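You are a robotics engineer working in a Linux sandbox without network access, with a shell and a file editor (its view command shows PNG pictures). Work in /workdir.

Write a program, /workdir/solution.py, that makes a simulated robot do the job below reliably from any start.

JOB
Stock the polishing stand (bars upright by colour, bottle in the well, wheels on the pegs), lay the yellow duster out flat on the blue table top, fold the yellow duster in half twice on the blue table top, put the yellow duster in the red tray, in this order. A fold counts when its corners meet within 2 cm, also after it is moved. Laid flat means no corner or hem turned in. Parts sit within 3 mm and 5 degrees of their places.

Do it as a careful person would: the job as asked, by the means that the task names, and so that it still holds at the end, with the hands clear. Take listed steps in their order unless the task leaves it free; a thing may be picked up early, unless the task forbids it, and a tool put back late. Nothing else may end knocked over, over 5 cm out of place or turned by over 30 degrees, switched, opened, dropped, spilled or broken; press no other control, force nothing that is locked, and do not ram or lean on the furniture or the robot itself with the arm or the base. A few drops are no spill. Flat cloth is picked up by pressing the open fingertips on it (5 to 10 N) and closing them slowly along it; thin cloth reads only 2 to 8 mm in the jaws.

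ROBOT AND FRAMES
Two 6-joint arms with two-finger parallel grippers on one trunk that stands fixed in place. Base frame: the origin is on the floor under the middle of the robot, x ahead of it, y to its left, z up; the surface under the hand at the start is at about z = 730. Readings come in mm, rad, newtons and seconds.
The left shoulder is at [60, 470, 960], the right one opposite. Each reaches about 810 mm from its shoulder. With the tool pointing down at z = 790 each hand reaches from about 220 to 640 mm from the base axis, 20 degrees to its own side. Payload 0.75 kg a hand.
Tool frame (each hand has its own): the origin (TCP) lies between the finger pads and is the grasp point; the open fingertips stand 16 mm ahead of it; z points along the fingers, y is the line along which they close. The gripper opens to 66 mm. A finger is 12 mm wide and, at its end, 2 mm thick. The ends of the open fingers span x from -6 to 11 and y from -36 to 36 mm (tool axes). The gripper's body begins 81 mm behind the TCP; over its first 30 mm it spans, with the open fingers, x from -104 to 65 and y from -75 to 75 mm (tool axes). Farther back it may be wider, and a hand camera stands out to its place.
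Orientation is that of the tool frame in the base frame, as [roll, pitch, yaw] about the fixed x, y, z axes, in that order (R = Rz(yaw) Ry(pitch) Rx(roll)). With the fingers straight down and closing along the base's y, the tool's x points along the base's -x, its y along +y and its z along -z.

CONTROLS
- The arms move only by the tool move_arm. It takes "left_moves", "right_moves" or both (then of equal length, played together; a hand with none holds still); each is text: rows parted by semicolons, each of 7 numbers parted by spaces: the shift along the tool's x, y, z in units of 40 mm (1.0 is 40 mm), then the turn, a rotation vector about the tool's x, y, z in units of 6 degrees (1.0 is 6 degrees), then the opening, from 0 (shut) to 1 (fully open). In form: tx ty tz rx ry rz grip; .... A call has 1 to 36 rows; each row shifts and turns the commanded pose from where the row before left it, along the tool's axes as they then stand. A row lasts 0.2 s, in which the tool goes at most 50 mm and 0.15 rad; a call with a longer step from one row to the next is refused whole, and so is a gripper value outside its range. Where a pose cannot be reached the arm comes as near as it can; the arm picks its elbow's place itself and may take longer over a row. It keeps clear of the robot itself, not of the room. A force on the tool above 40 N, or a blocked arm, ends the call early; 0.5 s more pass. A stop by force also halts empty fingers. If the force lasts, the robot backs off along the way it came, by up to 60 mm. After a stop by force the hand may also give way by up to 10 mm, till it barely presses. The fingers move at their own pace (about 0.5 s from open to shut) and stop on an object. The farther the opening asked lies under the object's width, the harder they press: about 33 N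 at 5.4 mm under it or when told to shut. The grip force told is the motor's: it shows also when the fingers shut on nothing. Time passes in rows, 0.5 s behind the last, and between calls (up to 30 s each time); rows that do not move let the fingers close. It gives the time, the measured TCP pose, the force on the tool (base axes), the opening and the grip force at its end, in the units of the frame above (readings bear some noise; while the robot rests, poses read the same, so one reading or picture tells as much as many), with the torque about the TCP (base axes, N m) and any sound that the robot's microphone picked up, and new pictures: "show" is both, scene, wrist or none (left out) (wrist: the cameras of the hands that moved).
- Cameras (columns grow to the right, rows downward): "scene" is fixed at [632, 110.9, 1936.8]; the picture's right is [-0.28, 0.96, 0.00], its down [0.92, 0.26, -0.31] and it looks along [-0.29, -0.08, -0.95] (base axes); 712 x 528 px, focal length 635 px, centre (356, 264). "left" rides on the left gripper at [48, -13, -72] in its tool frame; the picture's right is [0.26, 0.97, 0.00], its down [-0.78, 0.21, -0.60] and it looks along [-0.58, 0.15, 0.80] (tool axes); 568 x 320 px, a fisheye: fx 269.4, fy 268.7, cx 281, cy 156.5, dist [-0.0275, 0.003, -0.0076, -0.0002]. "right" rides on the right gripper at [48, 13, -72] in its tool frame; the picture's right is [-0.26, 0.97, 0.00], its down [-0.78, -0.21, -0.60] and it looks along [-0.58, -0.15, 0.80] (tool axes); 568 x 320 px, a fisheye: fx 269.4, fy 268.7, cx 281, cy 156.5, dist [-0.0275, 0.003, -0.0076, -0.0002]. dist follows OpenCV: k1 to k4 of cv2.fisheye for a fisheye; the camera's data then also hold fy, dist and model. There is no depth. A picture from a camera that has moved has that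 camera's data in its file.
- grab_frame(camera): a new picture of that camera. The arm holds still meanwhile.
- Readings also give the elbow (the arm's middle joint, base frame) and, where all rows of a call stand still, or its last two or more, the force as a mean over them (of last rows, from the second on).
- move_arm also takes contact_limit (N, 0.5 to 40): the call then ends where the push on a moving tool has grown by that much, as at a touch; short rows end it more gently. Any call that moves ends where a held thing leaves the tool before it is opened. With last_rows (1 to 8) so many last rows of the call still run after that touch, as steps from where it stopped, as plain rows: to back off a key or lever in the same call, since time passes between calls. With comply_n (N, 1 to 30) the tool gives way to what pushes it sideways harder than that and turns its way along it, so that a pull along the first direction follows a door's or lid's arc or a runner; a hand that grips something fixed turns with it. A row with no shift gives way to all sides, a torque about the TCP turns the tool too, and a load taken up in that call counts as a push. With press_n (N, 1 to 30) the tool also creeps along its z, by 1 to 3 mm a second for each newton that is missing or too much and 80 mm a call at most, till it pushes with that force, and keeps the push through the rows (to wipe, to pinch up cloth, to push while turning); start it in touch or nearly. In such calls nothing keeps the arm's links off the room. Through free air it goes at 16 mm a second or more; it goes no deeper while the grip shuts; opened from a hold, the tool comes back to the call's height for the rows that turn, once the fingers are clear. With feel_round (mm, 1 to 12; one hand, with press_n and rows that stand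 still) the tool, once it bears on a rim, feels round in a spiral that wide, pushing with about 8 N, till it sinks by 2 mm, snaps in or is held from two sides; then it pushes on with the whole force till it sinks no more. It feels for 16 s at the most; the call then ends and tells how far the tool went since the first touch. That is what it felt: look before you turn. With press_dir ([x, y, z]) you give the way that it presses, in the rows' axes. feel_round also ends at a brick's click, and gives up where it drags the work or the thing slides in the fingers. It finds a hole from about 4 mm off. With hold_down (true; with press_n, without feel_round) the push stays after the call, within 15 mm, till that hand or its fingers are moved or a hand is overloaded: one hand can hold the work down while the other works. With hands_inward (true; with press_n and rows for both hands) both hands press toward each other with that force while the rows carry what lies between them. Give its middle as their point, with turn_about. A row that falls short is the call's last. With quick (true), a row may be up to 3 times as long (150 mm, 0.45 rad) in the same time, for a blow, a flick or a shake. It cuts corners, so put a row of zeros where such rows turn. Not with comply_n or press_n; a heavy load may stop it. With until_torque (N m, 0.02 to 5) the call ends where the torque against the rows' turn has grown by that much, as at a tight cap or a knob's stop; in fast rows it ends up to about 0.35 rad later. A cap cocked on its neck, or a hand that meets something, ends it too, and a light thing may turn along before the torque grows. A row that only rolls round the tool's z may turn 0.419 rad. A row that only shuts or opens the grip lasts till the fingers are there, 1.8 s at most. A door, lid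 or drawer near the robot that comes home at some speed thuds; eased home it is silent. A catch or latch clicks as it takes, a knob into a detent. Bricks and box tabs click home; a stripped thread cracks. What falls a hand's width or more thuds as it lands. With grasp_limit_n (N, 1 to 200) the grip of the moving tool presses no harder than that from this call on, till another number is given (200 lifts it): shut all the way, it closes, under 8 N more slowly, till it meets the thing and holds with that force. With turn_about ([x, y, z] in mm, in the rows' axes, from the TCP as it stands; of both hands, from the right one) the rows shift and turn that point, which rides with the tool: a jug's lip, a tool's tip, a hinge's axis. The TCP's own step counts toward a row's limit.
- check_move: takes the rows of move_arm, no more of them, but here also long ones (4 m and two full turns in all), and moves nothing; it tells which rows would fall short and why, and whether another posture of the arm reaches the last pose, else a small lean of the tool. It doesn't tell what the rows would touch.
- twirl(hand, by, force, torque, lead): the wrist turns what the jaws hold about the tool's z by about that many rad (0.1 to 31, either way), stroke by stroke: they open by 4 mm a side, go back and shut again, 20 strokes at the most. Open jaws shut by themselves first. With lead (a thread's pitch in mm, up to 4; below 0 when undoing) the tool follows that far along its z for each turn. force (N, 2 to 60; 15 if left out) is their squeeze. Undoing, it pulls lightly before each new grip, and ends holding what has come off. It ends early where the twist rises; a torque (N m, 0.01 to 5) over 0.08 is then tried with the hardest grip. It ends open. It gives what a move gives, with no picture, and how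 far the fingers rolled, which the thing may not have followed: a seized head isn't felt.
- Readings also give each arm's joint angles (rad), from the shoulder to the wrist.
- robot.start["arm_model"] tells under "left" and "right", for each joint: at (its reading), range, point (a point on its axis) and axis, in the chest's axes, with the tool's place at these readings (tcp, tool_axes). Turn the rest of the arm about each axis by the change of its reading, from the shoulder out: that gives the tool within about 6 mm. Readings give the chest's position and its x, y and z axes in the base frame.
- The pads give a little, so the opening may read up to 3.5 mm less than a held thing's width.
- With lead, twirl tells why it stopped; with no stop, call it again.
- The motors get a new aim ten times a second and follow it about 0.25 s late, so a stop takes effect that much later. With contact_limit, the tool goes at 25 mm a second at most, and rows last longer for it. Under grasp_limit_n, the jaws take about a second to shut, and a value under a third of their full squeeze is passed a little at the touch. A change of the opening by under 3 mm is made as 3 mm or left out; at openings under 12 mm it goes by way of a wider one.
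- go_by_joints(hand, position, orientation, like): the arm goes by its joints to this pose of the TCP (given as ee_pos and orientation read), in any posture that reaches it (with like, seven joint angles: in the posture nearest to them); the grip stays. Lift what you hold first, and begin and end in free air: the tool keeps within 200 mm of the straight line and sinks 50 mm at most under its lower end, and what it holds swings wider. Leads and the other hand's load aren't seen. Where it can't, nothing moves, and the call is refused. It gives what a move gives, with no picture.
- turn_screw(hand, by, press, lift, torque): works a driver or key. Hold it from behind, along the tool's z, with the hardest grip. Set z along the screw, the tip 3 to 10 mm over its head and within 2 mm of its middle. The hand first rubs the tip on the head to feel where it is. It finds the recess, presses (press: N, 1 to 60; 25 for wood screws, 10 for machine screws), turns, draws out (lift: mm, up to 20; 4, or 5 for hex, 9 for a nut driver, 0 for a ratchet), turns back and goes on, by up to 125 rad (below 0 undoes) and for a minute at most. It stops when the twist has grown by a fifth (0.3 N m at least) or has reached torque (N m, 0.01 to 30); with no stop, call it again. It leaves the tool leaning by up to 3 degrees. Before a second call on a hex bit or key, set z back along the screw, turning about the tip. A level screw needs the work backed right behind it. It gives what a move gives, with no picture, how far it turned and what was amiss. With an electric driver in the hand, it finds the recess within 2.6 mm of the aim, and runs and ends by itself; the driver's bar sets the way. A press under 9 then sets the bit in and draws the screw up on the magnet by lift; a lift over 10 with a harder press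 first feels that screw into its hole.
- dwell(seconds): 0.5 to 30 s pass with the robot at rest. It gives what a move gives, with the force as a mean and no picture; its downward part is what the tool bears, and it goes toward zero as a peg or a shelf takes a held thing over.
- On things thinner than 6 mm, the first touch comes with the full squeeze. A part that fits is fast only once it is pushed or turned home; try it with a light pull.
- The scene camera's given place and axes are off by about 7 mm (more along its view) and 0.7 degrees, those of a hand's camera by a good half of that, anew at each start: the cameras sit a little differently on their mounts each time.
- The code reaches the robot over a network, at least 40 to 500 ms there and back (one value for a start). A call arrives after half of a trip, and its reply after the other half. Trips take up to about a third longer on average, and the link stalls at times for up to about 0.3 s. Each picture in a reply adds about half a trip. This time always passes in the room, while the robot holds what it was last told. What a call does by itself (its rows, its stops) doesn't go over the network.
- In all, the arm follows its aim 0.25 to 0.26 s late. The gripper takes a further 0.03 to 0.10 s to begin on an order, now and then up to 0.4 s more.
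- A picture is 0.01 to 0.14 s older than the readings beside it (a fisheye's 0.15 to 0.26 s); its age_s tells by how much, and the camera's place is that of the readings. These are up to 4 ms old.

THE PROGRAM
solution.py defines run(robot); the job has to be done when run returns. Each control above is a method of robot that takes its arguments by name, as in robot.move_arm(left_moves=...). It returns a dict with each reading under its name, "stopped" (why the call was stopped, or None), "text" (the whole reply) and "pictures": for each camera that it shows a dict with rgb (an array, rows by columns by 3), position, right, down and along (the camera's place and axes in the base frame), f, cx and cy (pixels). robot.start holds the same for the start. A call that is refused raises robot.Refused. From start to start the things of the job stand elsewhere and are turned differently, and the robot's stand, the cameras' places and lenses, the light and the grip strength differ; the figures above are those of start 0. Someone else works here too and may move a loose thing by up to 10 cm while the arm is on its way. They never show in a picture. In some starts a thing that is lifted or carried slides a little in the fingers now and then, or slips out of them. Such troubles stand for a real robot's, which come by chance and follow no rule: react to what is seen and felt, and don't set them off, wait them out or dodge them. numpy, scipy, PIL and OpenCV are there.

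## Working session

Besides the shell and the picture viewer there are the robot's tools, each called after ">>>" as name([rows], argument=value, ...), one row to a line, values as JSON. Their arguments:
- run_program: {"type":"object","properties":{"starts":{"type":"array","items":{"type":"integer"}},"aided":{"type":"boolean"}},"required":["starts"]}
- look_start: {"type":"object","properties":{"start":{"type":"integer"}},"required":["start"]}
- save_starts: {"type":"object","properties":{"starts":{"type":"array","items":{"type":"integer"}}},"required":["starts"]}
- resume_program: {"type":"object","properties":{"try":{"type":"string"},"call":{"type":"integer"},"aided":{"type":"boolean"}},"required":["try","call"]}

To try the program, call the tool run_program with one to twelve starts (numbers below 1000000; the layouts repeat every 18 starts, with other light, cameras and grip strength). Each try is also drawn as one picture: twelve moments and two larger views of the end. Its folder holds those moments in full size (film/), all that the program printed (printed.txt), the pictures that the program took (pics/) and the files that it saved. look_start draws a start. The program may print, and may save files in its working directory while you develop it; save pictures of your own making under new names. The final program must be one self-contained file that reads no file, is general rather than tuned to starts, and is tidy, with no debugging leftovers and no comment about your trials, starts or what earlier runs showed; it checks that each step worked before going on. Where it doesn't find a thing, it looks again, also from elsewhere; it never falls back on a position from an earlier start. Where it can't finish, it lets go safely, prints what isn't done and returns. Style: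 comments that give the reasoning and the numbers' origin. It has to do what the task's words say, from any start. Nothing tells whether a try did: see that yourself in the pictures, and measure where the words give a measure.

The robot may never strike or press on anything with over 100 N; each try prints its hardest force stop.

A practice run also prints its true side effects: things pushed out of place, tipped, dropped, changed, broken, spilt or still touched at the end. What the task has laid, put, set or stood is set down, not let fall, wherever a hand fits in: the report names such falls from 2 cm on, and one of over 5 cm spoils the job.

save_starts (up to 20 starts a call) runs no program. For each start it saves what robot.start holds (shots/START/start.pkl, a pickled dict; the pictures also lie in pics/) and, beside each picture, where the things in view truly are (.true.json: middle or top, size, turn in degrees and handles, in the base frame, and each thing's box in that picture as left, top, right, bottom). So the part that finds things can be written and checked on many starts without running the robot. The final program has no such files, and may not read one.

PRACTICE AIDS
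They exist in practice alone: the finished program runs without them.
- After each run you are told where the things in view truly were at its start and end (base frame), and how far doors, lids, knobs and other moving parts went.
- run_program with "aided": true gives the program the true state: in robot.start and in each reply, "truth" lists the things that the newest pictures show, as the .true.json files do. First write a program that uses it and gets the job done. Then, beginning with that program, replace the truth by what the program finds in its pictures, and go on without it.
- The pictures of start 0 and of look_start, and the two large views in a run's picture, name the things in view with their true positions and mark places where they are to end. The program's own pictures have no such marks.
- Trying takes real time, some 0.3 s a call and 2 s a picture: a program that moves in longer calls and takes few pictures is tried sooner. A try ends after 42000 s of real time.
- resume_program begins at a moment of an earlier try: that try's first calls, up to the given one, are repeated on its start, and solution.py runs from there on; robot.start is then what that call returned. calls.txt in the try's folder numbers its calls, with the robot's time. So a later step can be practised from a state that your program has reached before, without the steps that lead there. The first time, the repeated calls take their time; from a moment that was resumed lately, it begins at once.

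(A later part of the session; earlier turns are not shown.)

```bash
cd /workdir && python3 - <<'E'
p='src/55_cloth.py'; s=open(p).read()
old=s[s.index('class Hem:'):s.index('class Cloth:')]
s=s.replace(old,'''class Hem:
    """A straight stretch of the outline from a corner on; a whole one ends at the next corner."""

    def __init__(self, start, end, side, whole, chance):
        self.start, self.end, self.whole, self.chance = start, end, whole, chance
        self.way, self.length = unit(end - start), norm(end - start)
        self.inward = side * left_of(self.way)


''')
s=s.replace('''                    found.append(Hem(corner, partners[0].point if partners else corner.point + run[k], side,
                                     bool(partners)))
                    break
        return sorted(found, key=lambda hem: -hem.length * (1 if hem.whole else hem.corner.chance ** 0.5))
''','''                    if not partners:
                        found.append(Hem(corner.point, corner.point + run[k], side, False, corner.chance))
                    elif side > 0:
                        found.append(Hem(corner.point, partners[0].point, side, True, max(corner.chance, partners[0].chance)))
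                    break
        return sorted(found, key=lambda hem: -hem.length * hem.chance ** 0.5)
''')
old=s[s.index('    def inside(self, point, depth, aside):'):s.index('def sides_of')]
s=s.replace(old,'''    def square(self):
        """Whether the whole square shows, its corners perhaps turned in."""
        return self.area > 0.92 * SIDE ** 2 and np.abs(sides_of(self.rectangle()) - SIDE).max() < 14

    def shortfalls(self):
        """How far the outline stays from each of the rectangle's corners."""
        return np.array([norm(self.outline - corner).min() for corner in self.rectangle()])

    def flat(self):
        return self.area > 0.965 * SIDE ** 2 and self.square() and self.shortfalls().max() < BLUNT


''')
s=s.replace('''SHORTEST_HEM = 85.0 ''','''BLUNT = 12.0                            # a corner that stays so far inside the square is turned in
SHORTEST_HEM = 85.0 ''')
open(p,'w').write(s)
E
cat > src/70_duster.py <<'E'
# ---------------------------------------------------------------- spreading the duster
#
# The duster keeps a crease wherever it is bent back sharply. The piece in the jaws can't turn over, so
# it always has to go in front when the duster is laid, or it ends folded onto the rest.

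X, Y = np.eye(2)
# A hem is pinched with one finger on the bare table, so that no strip is left over that could turn under.
HEM_SPAN, HEM_DEPTH, HEM_END = 32.0, 12.0, 15.0
HANG = SIDE - 24                        # of the duster below two such pinches
TIP_DEPTH = 42.0                        # a tip that may be anything is pinched this far in
TRAIL = SIDE * 2 ** 0.5 - TIP_DEPTH - 10    # the most that hangs below such a pinch
ANY_TURN = range(-90, 90, 18)
LONG_GRIP = 185.0
TOE = 15 * DEG                          # bows the hanging duster so that its lower corners point away from the robot


class Spreader(Pincher):

    @property
    def lane(self):
        """From where to where along y the table is free between stand and tray."""
        return self.stand(box_points(*STAND_BOX))[:, 1].max(), self.tray(TRAY)[:, 1].min()

    @property
    def bed(self):
        """The middle of the duster's place: in that lane, as near as platform and table allow."""
        near = max(PLATFORM_X + 72, self.table.p[0] - TABLE_HALF[0] + 20)
        # The right arm runs out of reach when the table stands far to the left, so keep to the stand's side.
        return np.array([near + SIDE / 2, min(self.lane[0] + SIDE / 2 + 34, np.mean(self.lane))])

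    @property
    def farthest(self):
        """How far ahead the fingertips may go, for the rails on the wall."""
        return self.table.p[0] + TABLE_HALF[0] - 46

    def duster(self, height=2.0):
        """The duster's outline in a new picture from above."""
        for _ in range(3):
            view = self.look()
            cloth = cloth_in(view, height)
            if cloth:
                self.find_tray(view)
                return cloth
        raise Lost

    def within_reach(self, middle, apart, toe):
        """Whether both hands, side by side, can hold the duster so far apart about this point."""
        columns, body = self.obstacles(), hand_points(8)
        return all(any(arm.room(pose) > 0.03 and columns.clearance(pose(body)) > 4 for pose in reaching(
            arm, middle + side * apart / 2 * np.r_[Y, 0], -side * np.pi / 2, least_lean(apart), self.rolls[arm.name] - side * toe))
            for arm, side in zip(self.arms, (1, -1)))

    def hoist(self, middle, apart, height, toe=0.0):
        """Lift what both hands hold, by way of the duster's place, till it hangs free at `middle`."""
        here, via = (tips(self.left) + tips(self.right))[:2] / 2, np.array([self.bed[0], middle[1]])
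        self.carry_both([at((2 * here + via) / 3, 0.55 * height), at((via + middle) / 2, height + 25),
                         at(middle, height + 4)], apart, toe=toe)

    def hem_grip(self, cloth, hem, exact, deeper=0.0, over=False):
        """Both hands' poses as far apart on a hem as they can get, or None. With the hands side by side the
        hem faces the robot; with `over` it faces away, so that the duster is turned over as it is laid.

        An `exact` grip has both corners with the ridges along the hem.
        """
        stations = [HEM_END, hem.length - HEM_END]
        if not exact:
            stations += [station for trim in (20, 45, 70) for station in (HEM_END + trim, hem.length - HEM_END - trim)
                         if hem.length - trim > LONG_GRIP + 2 * HEM_END]
        options, grips = {}, []
        for arm, station in itertools.product(self.arms, stations):
            at_corner = station < 30 or hem.whole and station > hem.length - 30
            spot = cloth.nearest(hem.start + station * hem.way) + (HEM_DEPTH + deeper) * hem.inward
            turns = (-10, 0, 10) if exact else (-10, 0, 10, 80, 90, 100) if at_corner else ANY_TURN
            options[arm, station] = self.pinch_options(arm, spot, hem.way, turns, HEM_SPAN)
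        for left, right in itertools.permutations(stations, 2):
            if (abs(left - right) > min(LONG_GRIP, hem.length - 2 * HEM_END - 1)
                    and (cross(hem.inward, hem.way) * (left - right) < 0) == over):
                pair = self.best_pair(options[self.left, left], options[self.right, right])
                if pair:
                    grips.append((pair[0] - abs(left - right) / 20, *pair[1:]))
        return min(grips, key=lambda grip: grip[0])[1:] if grips else None

    def lay_back(self, hem, grip):
        """Take the duster by a hem, let it hang, and lay it on its place from the far edge to the near one."""
        note("HEM", hem.start, hem.end, hem.chance)
        apart = self.pinch_both(*grip, HEM_SPAN) - 3
        spare = max(0.0, SIDE - 2 * HEM_END - apart)        # of the held hem, beyond the second hand
        on_right = norm(tips(self.right)[:2] - hem.start) < hem.length / 2
        end = self.bed - (SIDE / 2 - 18, spare * (0.45 if on_right else 0.0))
        longest = np.hypot(HANG, spare)
        run, toe = min(longest + 80, self.farthest - end[0]), TOE * (apart > LONG_GRIP)
        while run > HANG and not self.within_reach(at(end + run * X, longest), apart, toe):
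            run -= 5
        self.hoist(end + run * X, apart, longest, toe)
        cloth_truth(self, "sheet")
        note("run", run, apart)
        self.carry_both([at(end + (run - step) * X, height) for step, height in laying(run, HANG)], apart, 17, toe)
        cloth_truth(self, "laid")
        self.let_go(*self.arms)

    def facing(self, cloth, hem):
        """The turn, and the place for the duster's middle, that bring a hem before both hands; or None."""
        angle = -angle_of(hem.inward)
        outline, ends = ((points - cloth.middle) @ rot_z(angle)[:2, :2].T for points in (cloth.outline, np.array([hem.start, hem.end])))
        near = self.bed[0] - SIDE / 2 + 20 if hem.length > LONG_GRIP else PLATFORM_X + 135     # close hands lean apart
        goal = np.array([min(near - ends[0, 0], self.farthest + 10 - outline[:, 0].max()), self.lane[0] + 28 - outline[:, 1].min()])
        reach = norm(goal + ends - self.right.shoulder[:2]).min()
        fits = goal[1] + outline[:, 1].max() < self.lane[1] + 10 and reach < 665
        return (angle, goal) if fits and (abs(angle) > 10 * DEG or norm(goal - cloth.middle) > 15) else None

    def slide(self, cloth, angle, goal):
        """Press both open fingertips on the duster's middle, and turn and shift it on the table."""
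        arm, parts = self.left, eased(max(abs(angle) / 0.1, norm(goal - cloth.middle) / 8))
        heading = bearing(arm, (goal + cloth.middle) / 2) - angle / 2
        for lean in np.arange(0, 37, 9) * DEG:
            path = [tips_at(at(cloth.middle + part * (goal - cloth.middle), 0), heading + part * angle, lean) for part in [0, *parts]]
            if min(arm.room(pose) for pose in [hovering(path[0], 75), *path]) > 0.02:
                break
        note("SLIDE", angle / DEG, cloth.middle, goal)
        self.touch(arm, path[0], FULL_OPEN, 4)
        self.stroke(arm, [pose.raised(tips(arm)[2] - TABLE_Z) for pose in path[1:]], FULL_OPEN, 4)
        self.go(arm, hovering(arm.pose, FLIGHT), speed=15)

    def trail(self, cloth, deeper):
        """Hang the duster from one point, which untangles it, and drag it away from the robot.

        What hangs lowest is always one of its own corners, and that comes to trail on the table.
        """
        goal = np.array([PLATFORM_X + 130, self.bed[1] - 145])      # for that corner
        course = max(42 * DEG, np.arccos(min(1.0, (self.farthest - 55 - goal[0]) / TRAIL)))
        way = rot_z(course)[:2, 0]
        spots = [(corner.inside(TIP_DEPTH + deeper), -corner.inward) for corner in sorted(cloth.corners(), key=lambda corner: -corner.chance)]
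        for arm, (spot, out) in itertools.product(self.arms, spots + [(cloth.middle, way)]):
            # The wrist can turn the tip to the front only if the tip lies to the left of the hand's heading.
            options = [option for option in self.pinch_options(arm, spot, left_of(out), (-45, -30, -15, 0, 15, 30, 45), SPAN)
                       if np.sin(angle_of(out) - heading_of(option[1])) > 0]
            if options:
                break
        pose = min(options, key=lambda option: option[0], default=(0, None))[1]
        self.pinch(arm, pose)
        if arm is self.right:       # only fetch it
            spot = self.bed - (60, 60)
            return self.carry(arm, [tips(arm) + 380 * UP, at(spot, 380)])
        start, heading = goal - 60 * way, heading_of(pose) + course - angle_of(out)
        self.carry(arm, [tips(arm) + 200 * UP, at((start + self.bed) / 2, 400), at(start, 400)], heading)
        cloth_truth(self, "hung!")
        self.carry(arm, [at(start + step * way, height) for step, height in
                         ((60, 340), (190, 275), (300, 190), (385, 90), (TRAIL + 60, 30), (TRAIL + 60, 10))], heading)
        self.let_go(arm)

    def iron(self, cloth):
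        """Open the corners that are turned onto the duster: one fingertip pins it, the other strokes outward."""
        corners = cloth.rectangle()
        for corner, short in zip(corners, cloth.shortfalls()):
            out = unit(corner - corners.mean(0))
            spot = corner - (2 * short + 17) * out          # the corner's tip lies twice as far in as its fold
            options = [(*option, arm) for arm in self.arms if short >= BLUNT
                       for option in self.pinch_options(arm, spot + 25 * out, left_of(out), (-30, -15, 0, 15, 30), 64)]
            note("IRON", corner, short, len(options))
            if options:
                _, pose, arm = min(options, key=lambda option: option[0])
                way = pose.R[:, 1] * np.sign(pose.R[:2, 1] @ out)
                R = rot(2.5 * DEG * np.cross(way, UP)) @ pose.R      # so that the pinning finger bears the load
                self.touch(arm, Pose(at(corner - (2 * short + 7) * out, 0) - 10 * way - R @ PINCH, R), 14, 5)
                widths = np.arange(19, 65, 5.0)
                self.stroke(arm, [arm.pose.moved(way * (width - 14) / 2) for width in widths], widths, 5)
                self.go(arm, hovering(arm.pose, FLIGHT), speed=15)
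                self.park(arm)

    def put_down(self, arm):
        """Lay what one hand holds on the duster's place, clear of stand and tray, and let go."""
        end = self.bed - (SIDE / 2 - 30, 30 if arm is self.left else 95)
        try:
            if holding(arm) and tips(arm)[2] > TABLE_Z + 60:
                self.carry(arm, [at(end + step * X, height) for step, height in ((190, 300), (120, 220), (20, 60), (0, 12))],
                           heading_of(arm.pose))
        except Lost:
            pass
        self.let_go(arm)

    def release(self):
        """Put down whatever the hands hold, and take them out of the picture. The left has more reach and goes last."""
        if holding(self.left) and self.right.width < 16:
            self.let_go(self.right)
            self.park(self.right)
        for arm in sorted(self.arms, key=holding):
            if arm.width < 16:
                self.put_down(arm)
            self.park(arm)

    def next_move(self, cloth, done):
        """A letter for the move that the duster needs next, and that move. `done` has the letters so far."""
        deeper = 3.0 * (done[-6:].count("!") % 3)       # after a pinch that didn't hold, take a little more
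        done = done.replace("!", "")
        if cloth.square():
            if cloth.shortfalls().max() >= BLUNT and not done.endswith("II"):
                return "I", lambda: self.iron(cloth)
            corners, shorts = cloth.rectangle(), cloth.shortfalls()
            hems = [Hem(corners[k - 1], corners[k], 1, True, -max(shorts[k - 1], shorts[k], BLUNT)) for k in range(4)]
            for over in (True, False) if done.endswith("II") else (False,):
                for hem in sorted(hems, key=lambda hem: -hem.chance - hem.inward[0]):
                    grip = self.hem_grip(cloth, hem, True, deeper, over)
                    if grip:
                        return "O" if over else "L", lambda: self.lay_back(hem, grip)
        # A duster that lies double can pass for a smaller one, time after time.
        lays = len(done.split("T")[-1].replace("R", "").replace("I", ""))
        if lays < (3 if cloth.area < 0.6 * SIDE ** 2 else 8):
            hems = cloth.hems()
            for whole in (True, False):
                chosen = [hem for hem in hems if hem.whole == whole and hem.chance > 0.2]
                for hem in sorted(chosen, key=lambda hem: -hem.inward[0] * whole):
                    grip = self.hem_grip(cloth, hem, whole, deeper)
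                    if grip:
                        return "L" if whole else "W", lambda: self.lay_back(hem, grip)
                for hem in sorted(chosen, key=lambda hem: -hem.inward[0] * whole) if not done.endswith("RR") else ():
                    move = self.facing(cloth, hem)
                    if move and abs(move[0]) < 135 * DEG:
                        return "R", lambda: self.slide(cloth, *move)
        return "T", lambda: self.trail(cloth, deeper)

    def spread(self, rounds=40):
        """Lay the duster out flat. Returns its outline.

        Trailed, it shows a corner with a stretch of its hems. Held there and at a point of one hem, it hangs
        with that corner's other hem free, and so that shows whole when it is laid. By that it is laid out.
        """
        done = ""
        for _ in range(rounds):
            try:
                cloth = self.duster()
                cloth_truth(self, "SPREAD?")
                note("RECT", cloth.frame()[2], cloth.shortfalls(), cloth.area ** .5, [(round(float(k.doubt), 1), round(float(k.chance), 1)) for k in cloth.corners() if k.doubt < 4.5],
                     [(round(h.length), h.whole) for h in cloth.hems()])
                checkpoint(self)
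                if cloth.flat():
                    return cloth
                letter, move = self.next_move(cloth, done)
                done += letter
                note("DOING", done)
                move()
            except Lost:
                done += "!"
                note("LOST", done, [l.split(", in ")[1] for l in traceback.format_exc().split("\n") if ", in " in l][1:])
            self.release()
        raise Failed("the duster is not laid out flat")
E
sed -i 's/cloth.shortfall(r)/cloth.shortfalls()/' dev/exp.py
python3 build.py && cat > dev/t26.py <<'E'
from dry import *
import time,dry,os
dry.VERB=True
for a in sys.argv[1:]:
    d,ns=a.split(':')
    for f in sorted(glob.glob('/workdir/runs/%s/ck*.pkl'%d)):
        n=f[-7:-4]
        if ns!='all' and n not in ns.split(','): continue
        if not os.path.exists('/workdir/runs/%s/v%s.pkl'%(d,n)): continue
        w=restore(f); c=cloth_in(load('/workdir/runs/%s/v%s.pkl'%(d,n))); t=time.time()
        l,m=w.next_move(c,os.environ.get('DONE','')); print('==',d,n,l,round(time.time()-t,1),[(round(h.length),h.whole,round(h.chance,1),round(angle_of(h.inward)/DEG)) for h in c.hems()],flush=True)
        lib.note=lambda *a: note(*[x for x in a if not isinstance(x,np.ndarray) or abs(x).max()>60])
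        try: m(); w.release()
        except Lost: print('   LOST')
E
cd dev && time python3 t26.py 030_start8:all 030_start3:all 030_start12:all 030_start0:250,269 2>&1 | cut -c1-170
```

```text
== 030_start8 288 T 0.0 [(147, False, np.float64(0.2), 12), (142, False, np.float64(0.1), -66), (130, False, np.float64(0.2), -62), (114, False, np.float64(0.1), 176), (9
   pressed left [523.8 265.7 730. ] heading -100.96 lean 0.00
== 030_start8 300 R 0.1 [(285, True, np.float64(0.7), -46), (151, False, np.float64(0.9), 144), (149, False, np.float64(0.9), 46), (94, False, np.float64(0.7), -136), (97
   SLIDE 46.45 [513.1 197.5] [356.  165.6]
   pressed left [513.1 197.5 730. ] heading -60.82 lean 0.00
== 030_start8 317 R 0.1 [(289, True, np.float64(0.7), -47), (163, False, np.float64(0.8), 52), (108, False, np.float64(0.8), 150), (94, False, np.float64(0.7), -135), (96
   SLIDE 46.97 [515.7 193.4] [363.3 170.2]
   pressed left [515.7 193.4 730. ] heading -60.69 lean 0.00
== 030_start8 329 W 0.4 [(151, False, np.float64(1.0), -9), (148, False, np.float64(1.0), 89), (265, True, np.float64(0.1), -65), (278, True, np.float64(0.1), 147), (146,
   HEM [330.3  54. ] [352.6 203.5] 0.99
   pressed right [343.8  67.1 730. ] heading 81.50 lean 30.00
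   pressed left [354.1 186.6 730. ] heading 81.50 lean 6.00
   run 369.76 116.91
== 030_start8 350 R 0.6 [(211, False, np.float64(1.0), 31), (195, False, np.float64(1.0), -61), (240, False, np.float64(0.0), 171)]
   SLIDE -31.13 [517.7 190.5] [384.8 178.9]
   pressed left [517.7 190.5 730. ] heading -20.53 lean 0.00
== 030_start8 362 W 0.4 [(299, True, np.float64(0.5), 163), (183, False, np.float64(1.0), 4), (166, False, np.float64(1.0), 102), (158, False, np.float64(0.5), -81), (159
   HEM [398.3  14.8] [386.1 197.5] 0.96
   pressed left [395.2 182.7 730. ] heading 93.83 lean 12.00
   pressed right [408.1  29.4 730. ] heading 93.83 lean 12.00
   run 370.15 150.80
== 030_start8 381 R 0.1 [(283, True, np.float64(0.9), 91), (195, False, np.float64(0.9), 178), (145, False, np.float64(0.7), 0), (193, False, np.float64(0.2), 173), (144,
   SLIDE -90.59 [409.7 149.8] [395.7 181. ]
   pressed left [409.7 149.8 730. ] heading 3.66 lean 0.00
== 030_start8 398 R 0.1 [(263, True, np.float64(1.0), 94), (205, False, np.float64(0.6), -180), (145, False, np.float64(1.0), 6), (191, False, np.float64(0.4), -86), (204
   SLIDE -94.40 [419.8 144.2] [404.4 179.6]
   pressed left [419.8 144.2 730. ] heading 6.01 lean 0.00
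== 030_start8 415 R 0.2 [(264, True, np.float64(1.0), 93), (142, False, np.float64(1.0), 5), (215, False, np.float64(0.3), 179), (216, False, np.float64(0.3), 175), (196,
   SLIDE -92.82 [423.3 141.1] [404.8 175.4]
   pressed left [423.3 141.1 730. ] heading 5.04 lean 0.00
== 030_start3 209 T 0.2 [(132, False, np.float64(0.7), 139), (124, False, np.float64(0.0), 130), (111, False, np.float64(0.0), -165)]
   pressed left [515.  161.6 730. ] heading 176.08 lean 0.00
== 030_start3 221 R 0.6 [(171, False, np.float64(0.6), 8), (207, False, np.float64(0.3), -68)]
   SLIDE -8.30 [508.7 221.9] [405.1 227.1]
   pressed left [508.7 221.9 730. ] heading -27.58 lean 0.00
== 030_start3 233 T 0.0 [(259, False, np.float64(0.1), 162), (223, False, np.float64(0.1), -64), (161, False, np.float64(0.1), 86), (116, False, np.float64(0.1), 5)]
   pressed left [520.6 133.6 730. ] heading -142.25 lean 0.00
== 030_start3 245 R 1.1 [(132, False, np.float64(0.7), 134), (142, False, np.float64(0.5), -106), (89, False, np.float64(0.7), 51), (90, False, np.float64(0.5), 147)]
   SLIDE -134.06 [524.  304.2] [376.9 171.7]
   pressed left [524.  304.2 730. ] heading 36.31 lean 0.00
== 030_start3 257 R 0.6 [(111, False, np.float64(0.9), 101), (86, False, np.float64(0.9), -2)]
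   SLIDE 1.53 [512.7 243.5] [430.2 202.1]
   pressed left [512.7 243.5 730. ] heading -31.76 lean 0.00
== 030_start3 269 R 0.6 [(238, False, np.float64(0.5), 75)]
   SLIDE -74.68 [494.6 227.6] [380.5 208.7]
   pressed left [494.6 227.6 730. ] heading 3.63 lean 0.00
== 030_start3 281 R 0.5 [(177, False, np.float64(0.5), 161), (138, False, np.float64(0.5), 89)]
   SLIDE -88.54 [509.6 227. ] [381.6 201.3]
   pressed left [509.6 227.  730. ] heading 10.71 lean 0.00
== 030_start3 293 T 0.3 [(285, False, np.float64(0.2), 137), (86, False, np.float64(0.3), -89)]
   pressed left [440.1  97.8 730. ] heading 171.69 lean 0.00
== 030_start3 305 T 0.0 [(86, False, np.float64(0.0), 133)]
   pressed left [458.9  91.9 730. ] heading 168.70 lean 0.00
== 030_start12 178 W 0.4 [(155, False, np.float64(0.5), 29), (114, False, np.float64(0.0), -161)]
   HEM [434.5 -99.6] [359.  36.] 0.51
   pressed left [377.8  28.5 730. ] heading 83.11 lean 30.00
   pressed right [437.7 -80.4 730. ] heading -60.89 lean 0.00
   CARRY TIGHT left 5.74 0.06
   run 305.01 121.34
   CARRY TIGHT left 3.53 0.03
== 030_start12 197 R 1.0 [(218, False, np.float64(0.6), 171), (208, False, np.float64(0.6), 79), (188, False, np.float64(0.5), 75)]
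   SLIDE -79.21 [396.4 -35.7] [380.7   0.1]
   pressed left [396.4 -35.7 730. ] heading -16.43 lean 9.00
== 030_start12 209 T 0.0 []
   pressed left [313.8 -34.5 730. ] heading 77.87 lean 0.00
   CARRY TIGHT left 2.53 0.06
== 030_start12 221 W 1.6 [(249, False, np.float64(0.8), 167), (248, False, np.float64(0.5), 163), (240, False, np.float64(0.3), 92), (297, False, np.float64(0.1), -44), (
   HEM [246.4 -88.6] [486.6 -79.1] 0.35
   pressed left [260.6 -76.3 730. ] heading 2.26 lean 0.00
   pressed right [467.9 -75.4 730. ] heading 2.26 lean 0.00
   CARRY TIGHT left 6.94 0.07
   CARRY TIGHT right 5.85 0.09
   run 300.01 204.29
   CARRY TIGHT right 7.69 0.06
== 030_start12 242 R 0.1 [(240, False, np.float64(0.9), -90), (273, True, np.float64(0.7), 108), (223, False, np.float64(0.7), -161), (223, False, np.float64(0.7), -156),
   SLIDE -108.02 [439.8  30.1] [395.9  21. ]
   pressed left [439.8  30.1 730. ] heading 2.85 lean 0.00
== 030_start12 263 W 0.4 [(229, False, np.float64(0.9), -9), (200, False, np.float64(0.9), -107), (177, False, np.float64(0.7), 97), (123, False, np.float64(0.7), -174), 
   HEM [379.7 216.9] [344.2  -9.3] 0.88
   pressed right [351.6   4.  730. ] heading 81.10 lean 0.00
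   pressed left [388.3 201.5 730. ] heading 91.10 lean 0.00
   run 305.01 197.88
   CARRY TIGHT left 7.05 0.06
== 030_start12 284 T 0.2 [(97, False, np.float64(0.4), -142)]
   pressed left [ 309.7 -105.   730. ] heading 63.71 lean 24.00
   CARRY TIGHT left -8.36 0.06
== 030_start12 296 R 0.4 [(108, False, np.float64(0.9), 95)]
   SLIDE -95.19 [431.4   6.6] [420.8   1.9]
   pressed left [431.4   6.6 730. ] heading -4.24 lean 9.00
== 030_start12 308 W 1.8 [(295, False, np.float64(0.2), -31), (274, False, np.float64(0.1), 148)]
   HEM [ 290.6 -119.6] [441.4 133.6] 0.21
   pressed right [ 309.2 -113.3  730. ] heading 59.22 lean 0.00
   pressed left [440.9 122.5 730. ] heading -120.78 lean 0.00
   run 320.01 267.15
== 030_start0 250 L 0.1 [(293, True, np.float64(0.9), 5), (271, True, np.float64(0.9), -89), (286, True, np.float64(0.7), -180), (247, False, np.float64(0.7), 90), (246, 
   HEM [250.5 224.3] [276.7 -67.7] 0.89
   pressed left [263.2 211.  730. ] heading -84.88 lean 18.00
   pressed right [285.3 -52.3 730. ] heading 95.12 lean 6.00
   run 348.00 261.23
== 030_start0 269 I 0.0 [(274, True, np.float64(0.5), -90), (233, False, np.float64(0.5), -180), (241, False, np.float64(0.4), 94), (237, False, np.float64(0.3), 0), (106
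   IRON [547.8 232.8] 13.40 40
   pressed left [516.1 203.  730. ] heading -58.30 lean 2.50
   IRON [254.2 223.3] 13.38 39
   pressed left [281.8 190.7 730. ] heading 17.27 lean 12.25
   IRON [263.7 -68.7] 18.36 73
   pressed left [298.4 -28.1 730. ] heading -28.43 lean 6.50
   IRON [557.3 -59.2] 35.33 14
   pressed right [493.2   0.5 730. ] heading 47.40 lean 18.17
real	0m35.012s
user	0m34.571s
sys	0m0.233s
```

```bash
cd /workdir && python3 - <<'E'
p='src/55_cloth.py'; s=open(p).read()
old=s[s.index('    def shortfalls(self):'):s.index('    def flat(self):')]
s=s.replace(old,'''    def quad(self):
        """Where the hems would meet if they ran straight on at each corner of that rectangle."""
        corners, meets = self.rectangle(), []
        for k, corner in enumerate(corners):
            lines = []
            for other in corners[[k - 1, k - 3]]:
                way, offsets = unit(other - corner), self.outline - corner
                along, aside = offsets @ way, cross(way, offsets)
                near = (np.abs(aside) < 25) & (along > 30) & (along < 150)
                fit = least_squares(lambda v: v[0] + v[1] * along[near] / 100 - aside[near], [0, 0], loss="cauchy").x if near.any() else (0, 0)
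                lines.append((corner + fit[0] * left_of(way), way + fit[1] / 100 * left_of(way)))
            meets.append(meeting(*lines))
        return np.array(meets)

    def shortfalls(self):
        """How far the outline stays from each of those points."""
        return np.array([norm(self.outline - corner).min() for corner in self.quad()])

''')
s=s.replace('''            (a, u), (b, v) = lines
            meet = a + u * cross(b - a, v) / (cross(u, v) + 1e-9)
''','''            meet = meeting(*lines)
''').replace("points[k], (u, v), max(bow","points[k], (lines[0][1], lines[1][1]), max(bow")
s=s.replace('''class Corner:''','''def meeting(first, second):
    """Where two lines, a point and a direction each, cross."""
    (a, u), (b, v) = first, second
    return a + u * cross(b - a, v) / (cross(u, v) + 1e-9)


class Corner:''')
open(p,'w').write(s)
p='src/70_duster.py'; s=open(p).read()
s=s.replace("        corners = cloth.rectangle()\n        for corner, short","        corners = cloth.quad()\n        for corner, short").replace("corners, shorts = cloth.rectangle(), cloth.shortfalls()","corners, shorts = cloth.quad(), cloth.shortfalls()")
s=s.replace("        if lays < (3 if","        if done and lays < (3 if")
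open(p,'w').write(s)
E
python3 build.py; cat > dev/t27.py <<'E'
"""shortfalls against truth in all square views"""
from off import *
import re
for f in sorted(sum([glob.glob('/workdir/runs/%s*/v*.pkl'%r) for r in sys.argv[1:]],[])):
    d=pickle.load(open(f,'rb'))
    if d['name']!='scene' or any(h[0][2]<900 for h in d['hands'].values()): continue
    t=[t for t in d['truth'] or [] if t['name']=='yellow duster']
    if not t or t[0].get('lies_open',0)<0.85: continue
    v=load(f); c=cloth_in(v)
    if not c: continue
    q=c.quad(); T=np.array(t[0]['own_corners']); k=[np.argmin(norm(T[:,:2]-p)) for p in q]
    print(f[14:-4],t[0]['lies_open'],'%.3f'%(c.area/SIDE**2),c.square(),' | '.join('%4.1f in%3.0f z%2.0f'%(s,(p-T[j,:2])@unit(p-q.mean(0)),T[j,2]-730) for s,p,j in zip(c.shortfalls(),q,k)),sides_of(c.rectangle())[:2].round())
E
cd dev; python3 t27.py 020 021 028 030 036 | cut -c1-150; cat > t28.py <<'E'
from dry import *
w=restore('/workdir/runs/030_start12/ck284.pkl'); c=cloth_in(load('/workdir/runs/030_start12/v284.pkl'))
w.trail(c,0); col=w.obstacles(); body=hand_points(8)
for paths in w.log[-4:-2]:
    for arm,path in paths.items():
        for p in path[::2]:
            P=p(body); g=[col.clearance(x[None]) for x in P]; print(p(PINCH),round(heading_of(p)/DEG),round(np.arccos(-p.R[2,2])/DEG),round(min(g)),P[np.argmin(g)])
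E
python3 t28.py
```

```text
020_start4/v240 0.98 0.988 True  2.4 in  2 z 1 |  5.3 in  4 z18 |  2.4 in -9 z 6 |  3.2 in  3 z 6 [289. 293.]
020_start4/v265 0.97 0.989 True  5.3 in  5 z18 |  2.6 in -3 z 1 |  4.4 in  5 z11 |  2.3 in  3 z 1 [294. 290.]
021_start4/v241 0.98 0.988 True  2.3 in  2 z 1 |  5.3 in  4 z18 |  2.2 in-10 z 6 |  3.2 in  3 z 6 [288. 293.]
028_start4/v237 0.98 0.988 True  6.4 in  1 z 3 |  4.0 in  0 z 3 |  2.7 in  2 z 6 |  2.4 in  2 z 1 [293. 289.]
028_start4/v255 0.98 0.995 True  2.3 in  3 z 1 |  5.4 in  0 z 5 |  7.8 in  4 z 3 |  2.4 in  2 z 7 [291. 294.]
028_start4/v273 0.98 0.998 True  3.8 in -0 z 9 | 10.4 in  5 z 1 |  6.8 in  9 z18 |  2.6 in  4 z 1 [292. 293.]
028_start4/v291 0.97 0.990 True  6.1 in  2 z 9 | 10.9 in  8 z 1 |  3.2 in  5 z17 |  2.4 in  3 z 1 [293. 291.]
028_start4/v309 0.91 0.915 False  2.4 in  2 z 1 |  4.0 in -9 z 1 |  4.2 in 16 z 1 |  2.5 in  3 z 7 [263. 295.]
028_start4/v327 0.89 0.913 False 19.8 in 11 z 2 |  9.9 in 27 z 6 |  4.2 in  6 z17 |  2.1 in  3 z 1 [295. 260.]
028_start4/v341 0.89 0.906 False 35.0 in 31 z 1 |  3.1 in 18 z 2 |  4.2 in  5 z11 |  2.8 in  3 z 1 [291. 262.]
030_start0/v250 0.88 0.900 False  9.6 in 16 z24 |  2.5 in  3 z 5 | 10.6 in  6 z 1 |  3.2 in 23 z 7 [263. 294.]
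030_start0/v269 0.96 0.974 True 14.6 in 15 z22 | 11.7 in  9 z 1 | 15.7 in 13 z 3 | 26.2 in 49 z 2 [294. 292.]
030_start0/v309 0.96 0.976 True 12.6 in 13 z22 |  2.5 in  3 z 5 |  5.4 in  4 z 3 | 27.1 in 46 z 1 [288. 294.]
030_start0/v328 0.94 0.970 True 12.6 in 14 z22 |  3.7 in  3 z 1 | 13.6 in 10 z 1 | 22.8 in 40 z 1 [292. 293.]
030_start10/v343 0.95 0.977 True  4.3 in  0 z 7 | 10.2 in 15 z13 |  3.6 in  5 z 7 | 14.6 in 24 z17 [293. 288.]
036_start0/v270 0.96 0.974 True 14.5 in 15 z22 | 11.8 in  9 z 1 | 15.7 in 13 z 3 | 26.2 in 49 z 2 [294. 292.]
036_start0/v278 0.96 0.978 True 15.7 in 16 z23 | 10.6 in  8 z 1 | 10.5 in  8 z 3 | 27.4 in 48 z 1 [294. 294.]
036_start0/v286 0.94 0.967 True  8.4 in  5 z 1 | 10.8 in  9 z 3 | 29.2 in 49 z 1 | 16.7 in 19 z23 [292. 294.]
036_start0/v287 0.94 0.967 True  8.4 in  5 z 1 | 10.8 in  9 z 3 | 29.2 in 49 z 1 | 16.6 in 19 z23 [292. 294.]
   CARRY TIGHT left -8.36 0.06
[ 309.7 -105.   730. ] 64 24 54 [235.1 -86.8 843.7]
[ 309.7 -105.   730. ] 64 24 54 [235.1 -86.8 843.7]
[ 309.7 -105.   730. ] 64 24 54 [235.1 -86.8 843.7]
[ 309.7 -105.   737. ] 60 23 51 [231.7 -82.7 847.7]
[ 309.7 -105.   779.2] 53 19 69 [228.7 -78.6 886.8]
[ 309.7 -105.   821.5] 47 18 97 [224.7 -69.9 923.3]
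[ 309.7 -105.   863.7] 40 16 121 [292.1 -88.6 885.6]
[ 309.7 -105.   905.9] 34 17 139 [ 302.4 -102.7  905.4]
[ 312.2 -101.4  947.6] 27 19 165 [305.2 -98.5 946.3]
[317.8 -93.1 988.5] 21 21 175 [ 434.6  -86.8 1102.1]
[ 323.5  -84.7 1029.5] 15 24 181 [ 428.4  -86.7 1154.2]
[ 329.1  -76.4 1070.5] 9 27 188 [ 422.1  -84.7 1204.1]
[ 334.8  -68.1 1111.5] 4 33 193 [ 414.9   57.2 1178.4]
[ 324.6  -83.7 1130. ] -2 36 197 [ 410.9   36.7 1198. ]
[ 301.5 -119.  1130. ] -6 42 216 [ 392.9    1.  1191.8]
[ 278.4 -154.4 1130. ] -10 48 234 [ 374.5  -34.6 1184.6]
```

```bash
cd /workdir && sed -i 's/spread(9)/spread(13)/' dev/main_f1.py && ./b.sh main_f1 && python3 -c "import ast;ast.parse(open('solution.py').read())"
```

```text
(no output)
```

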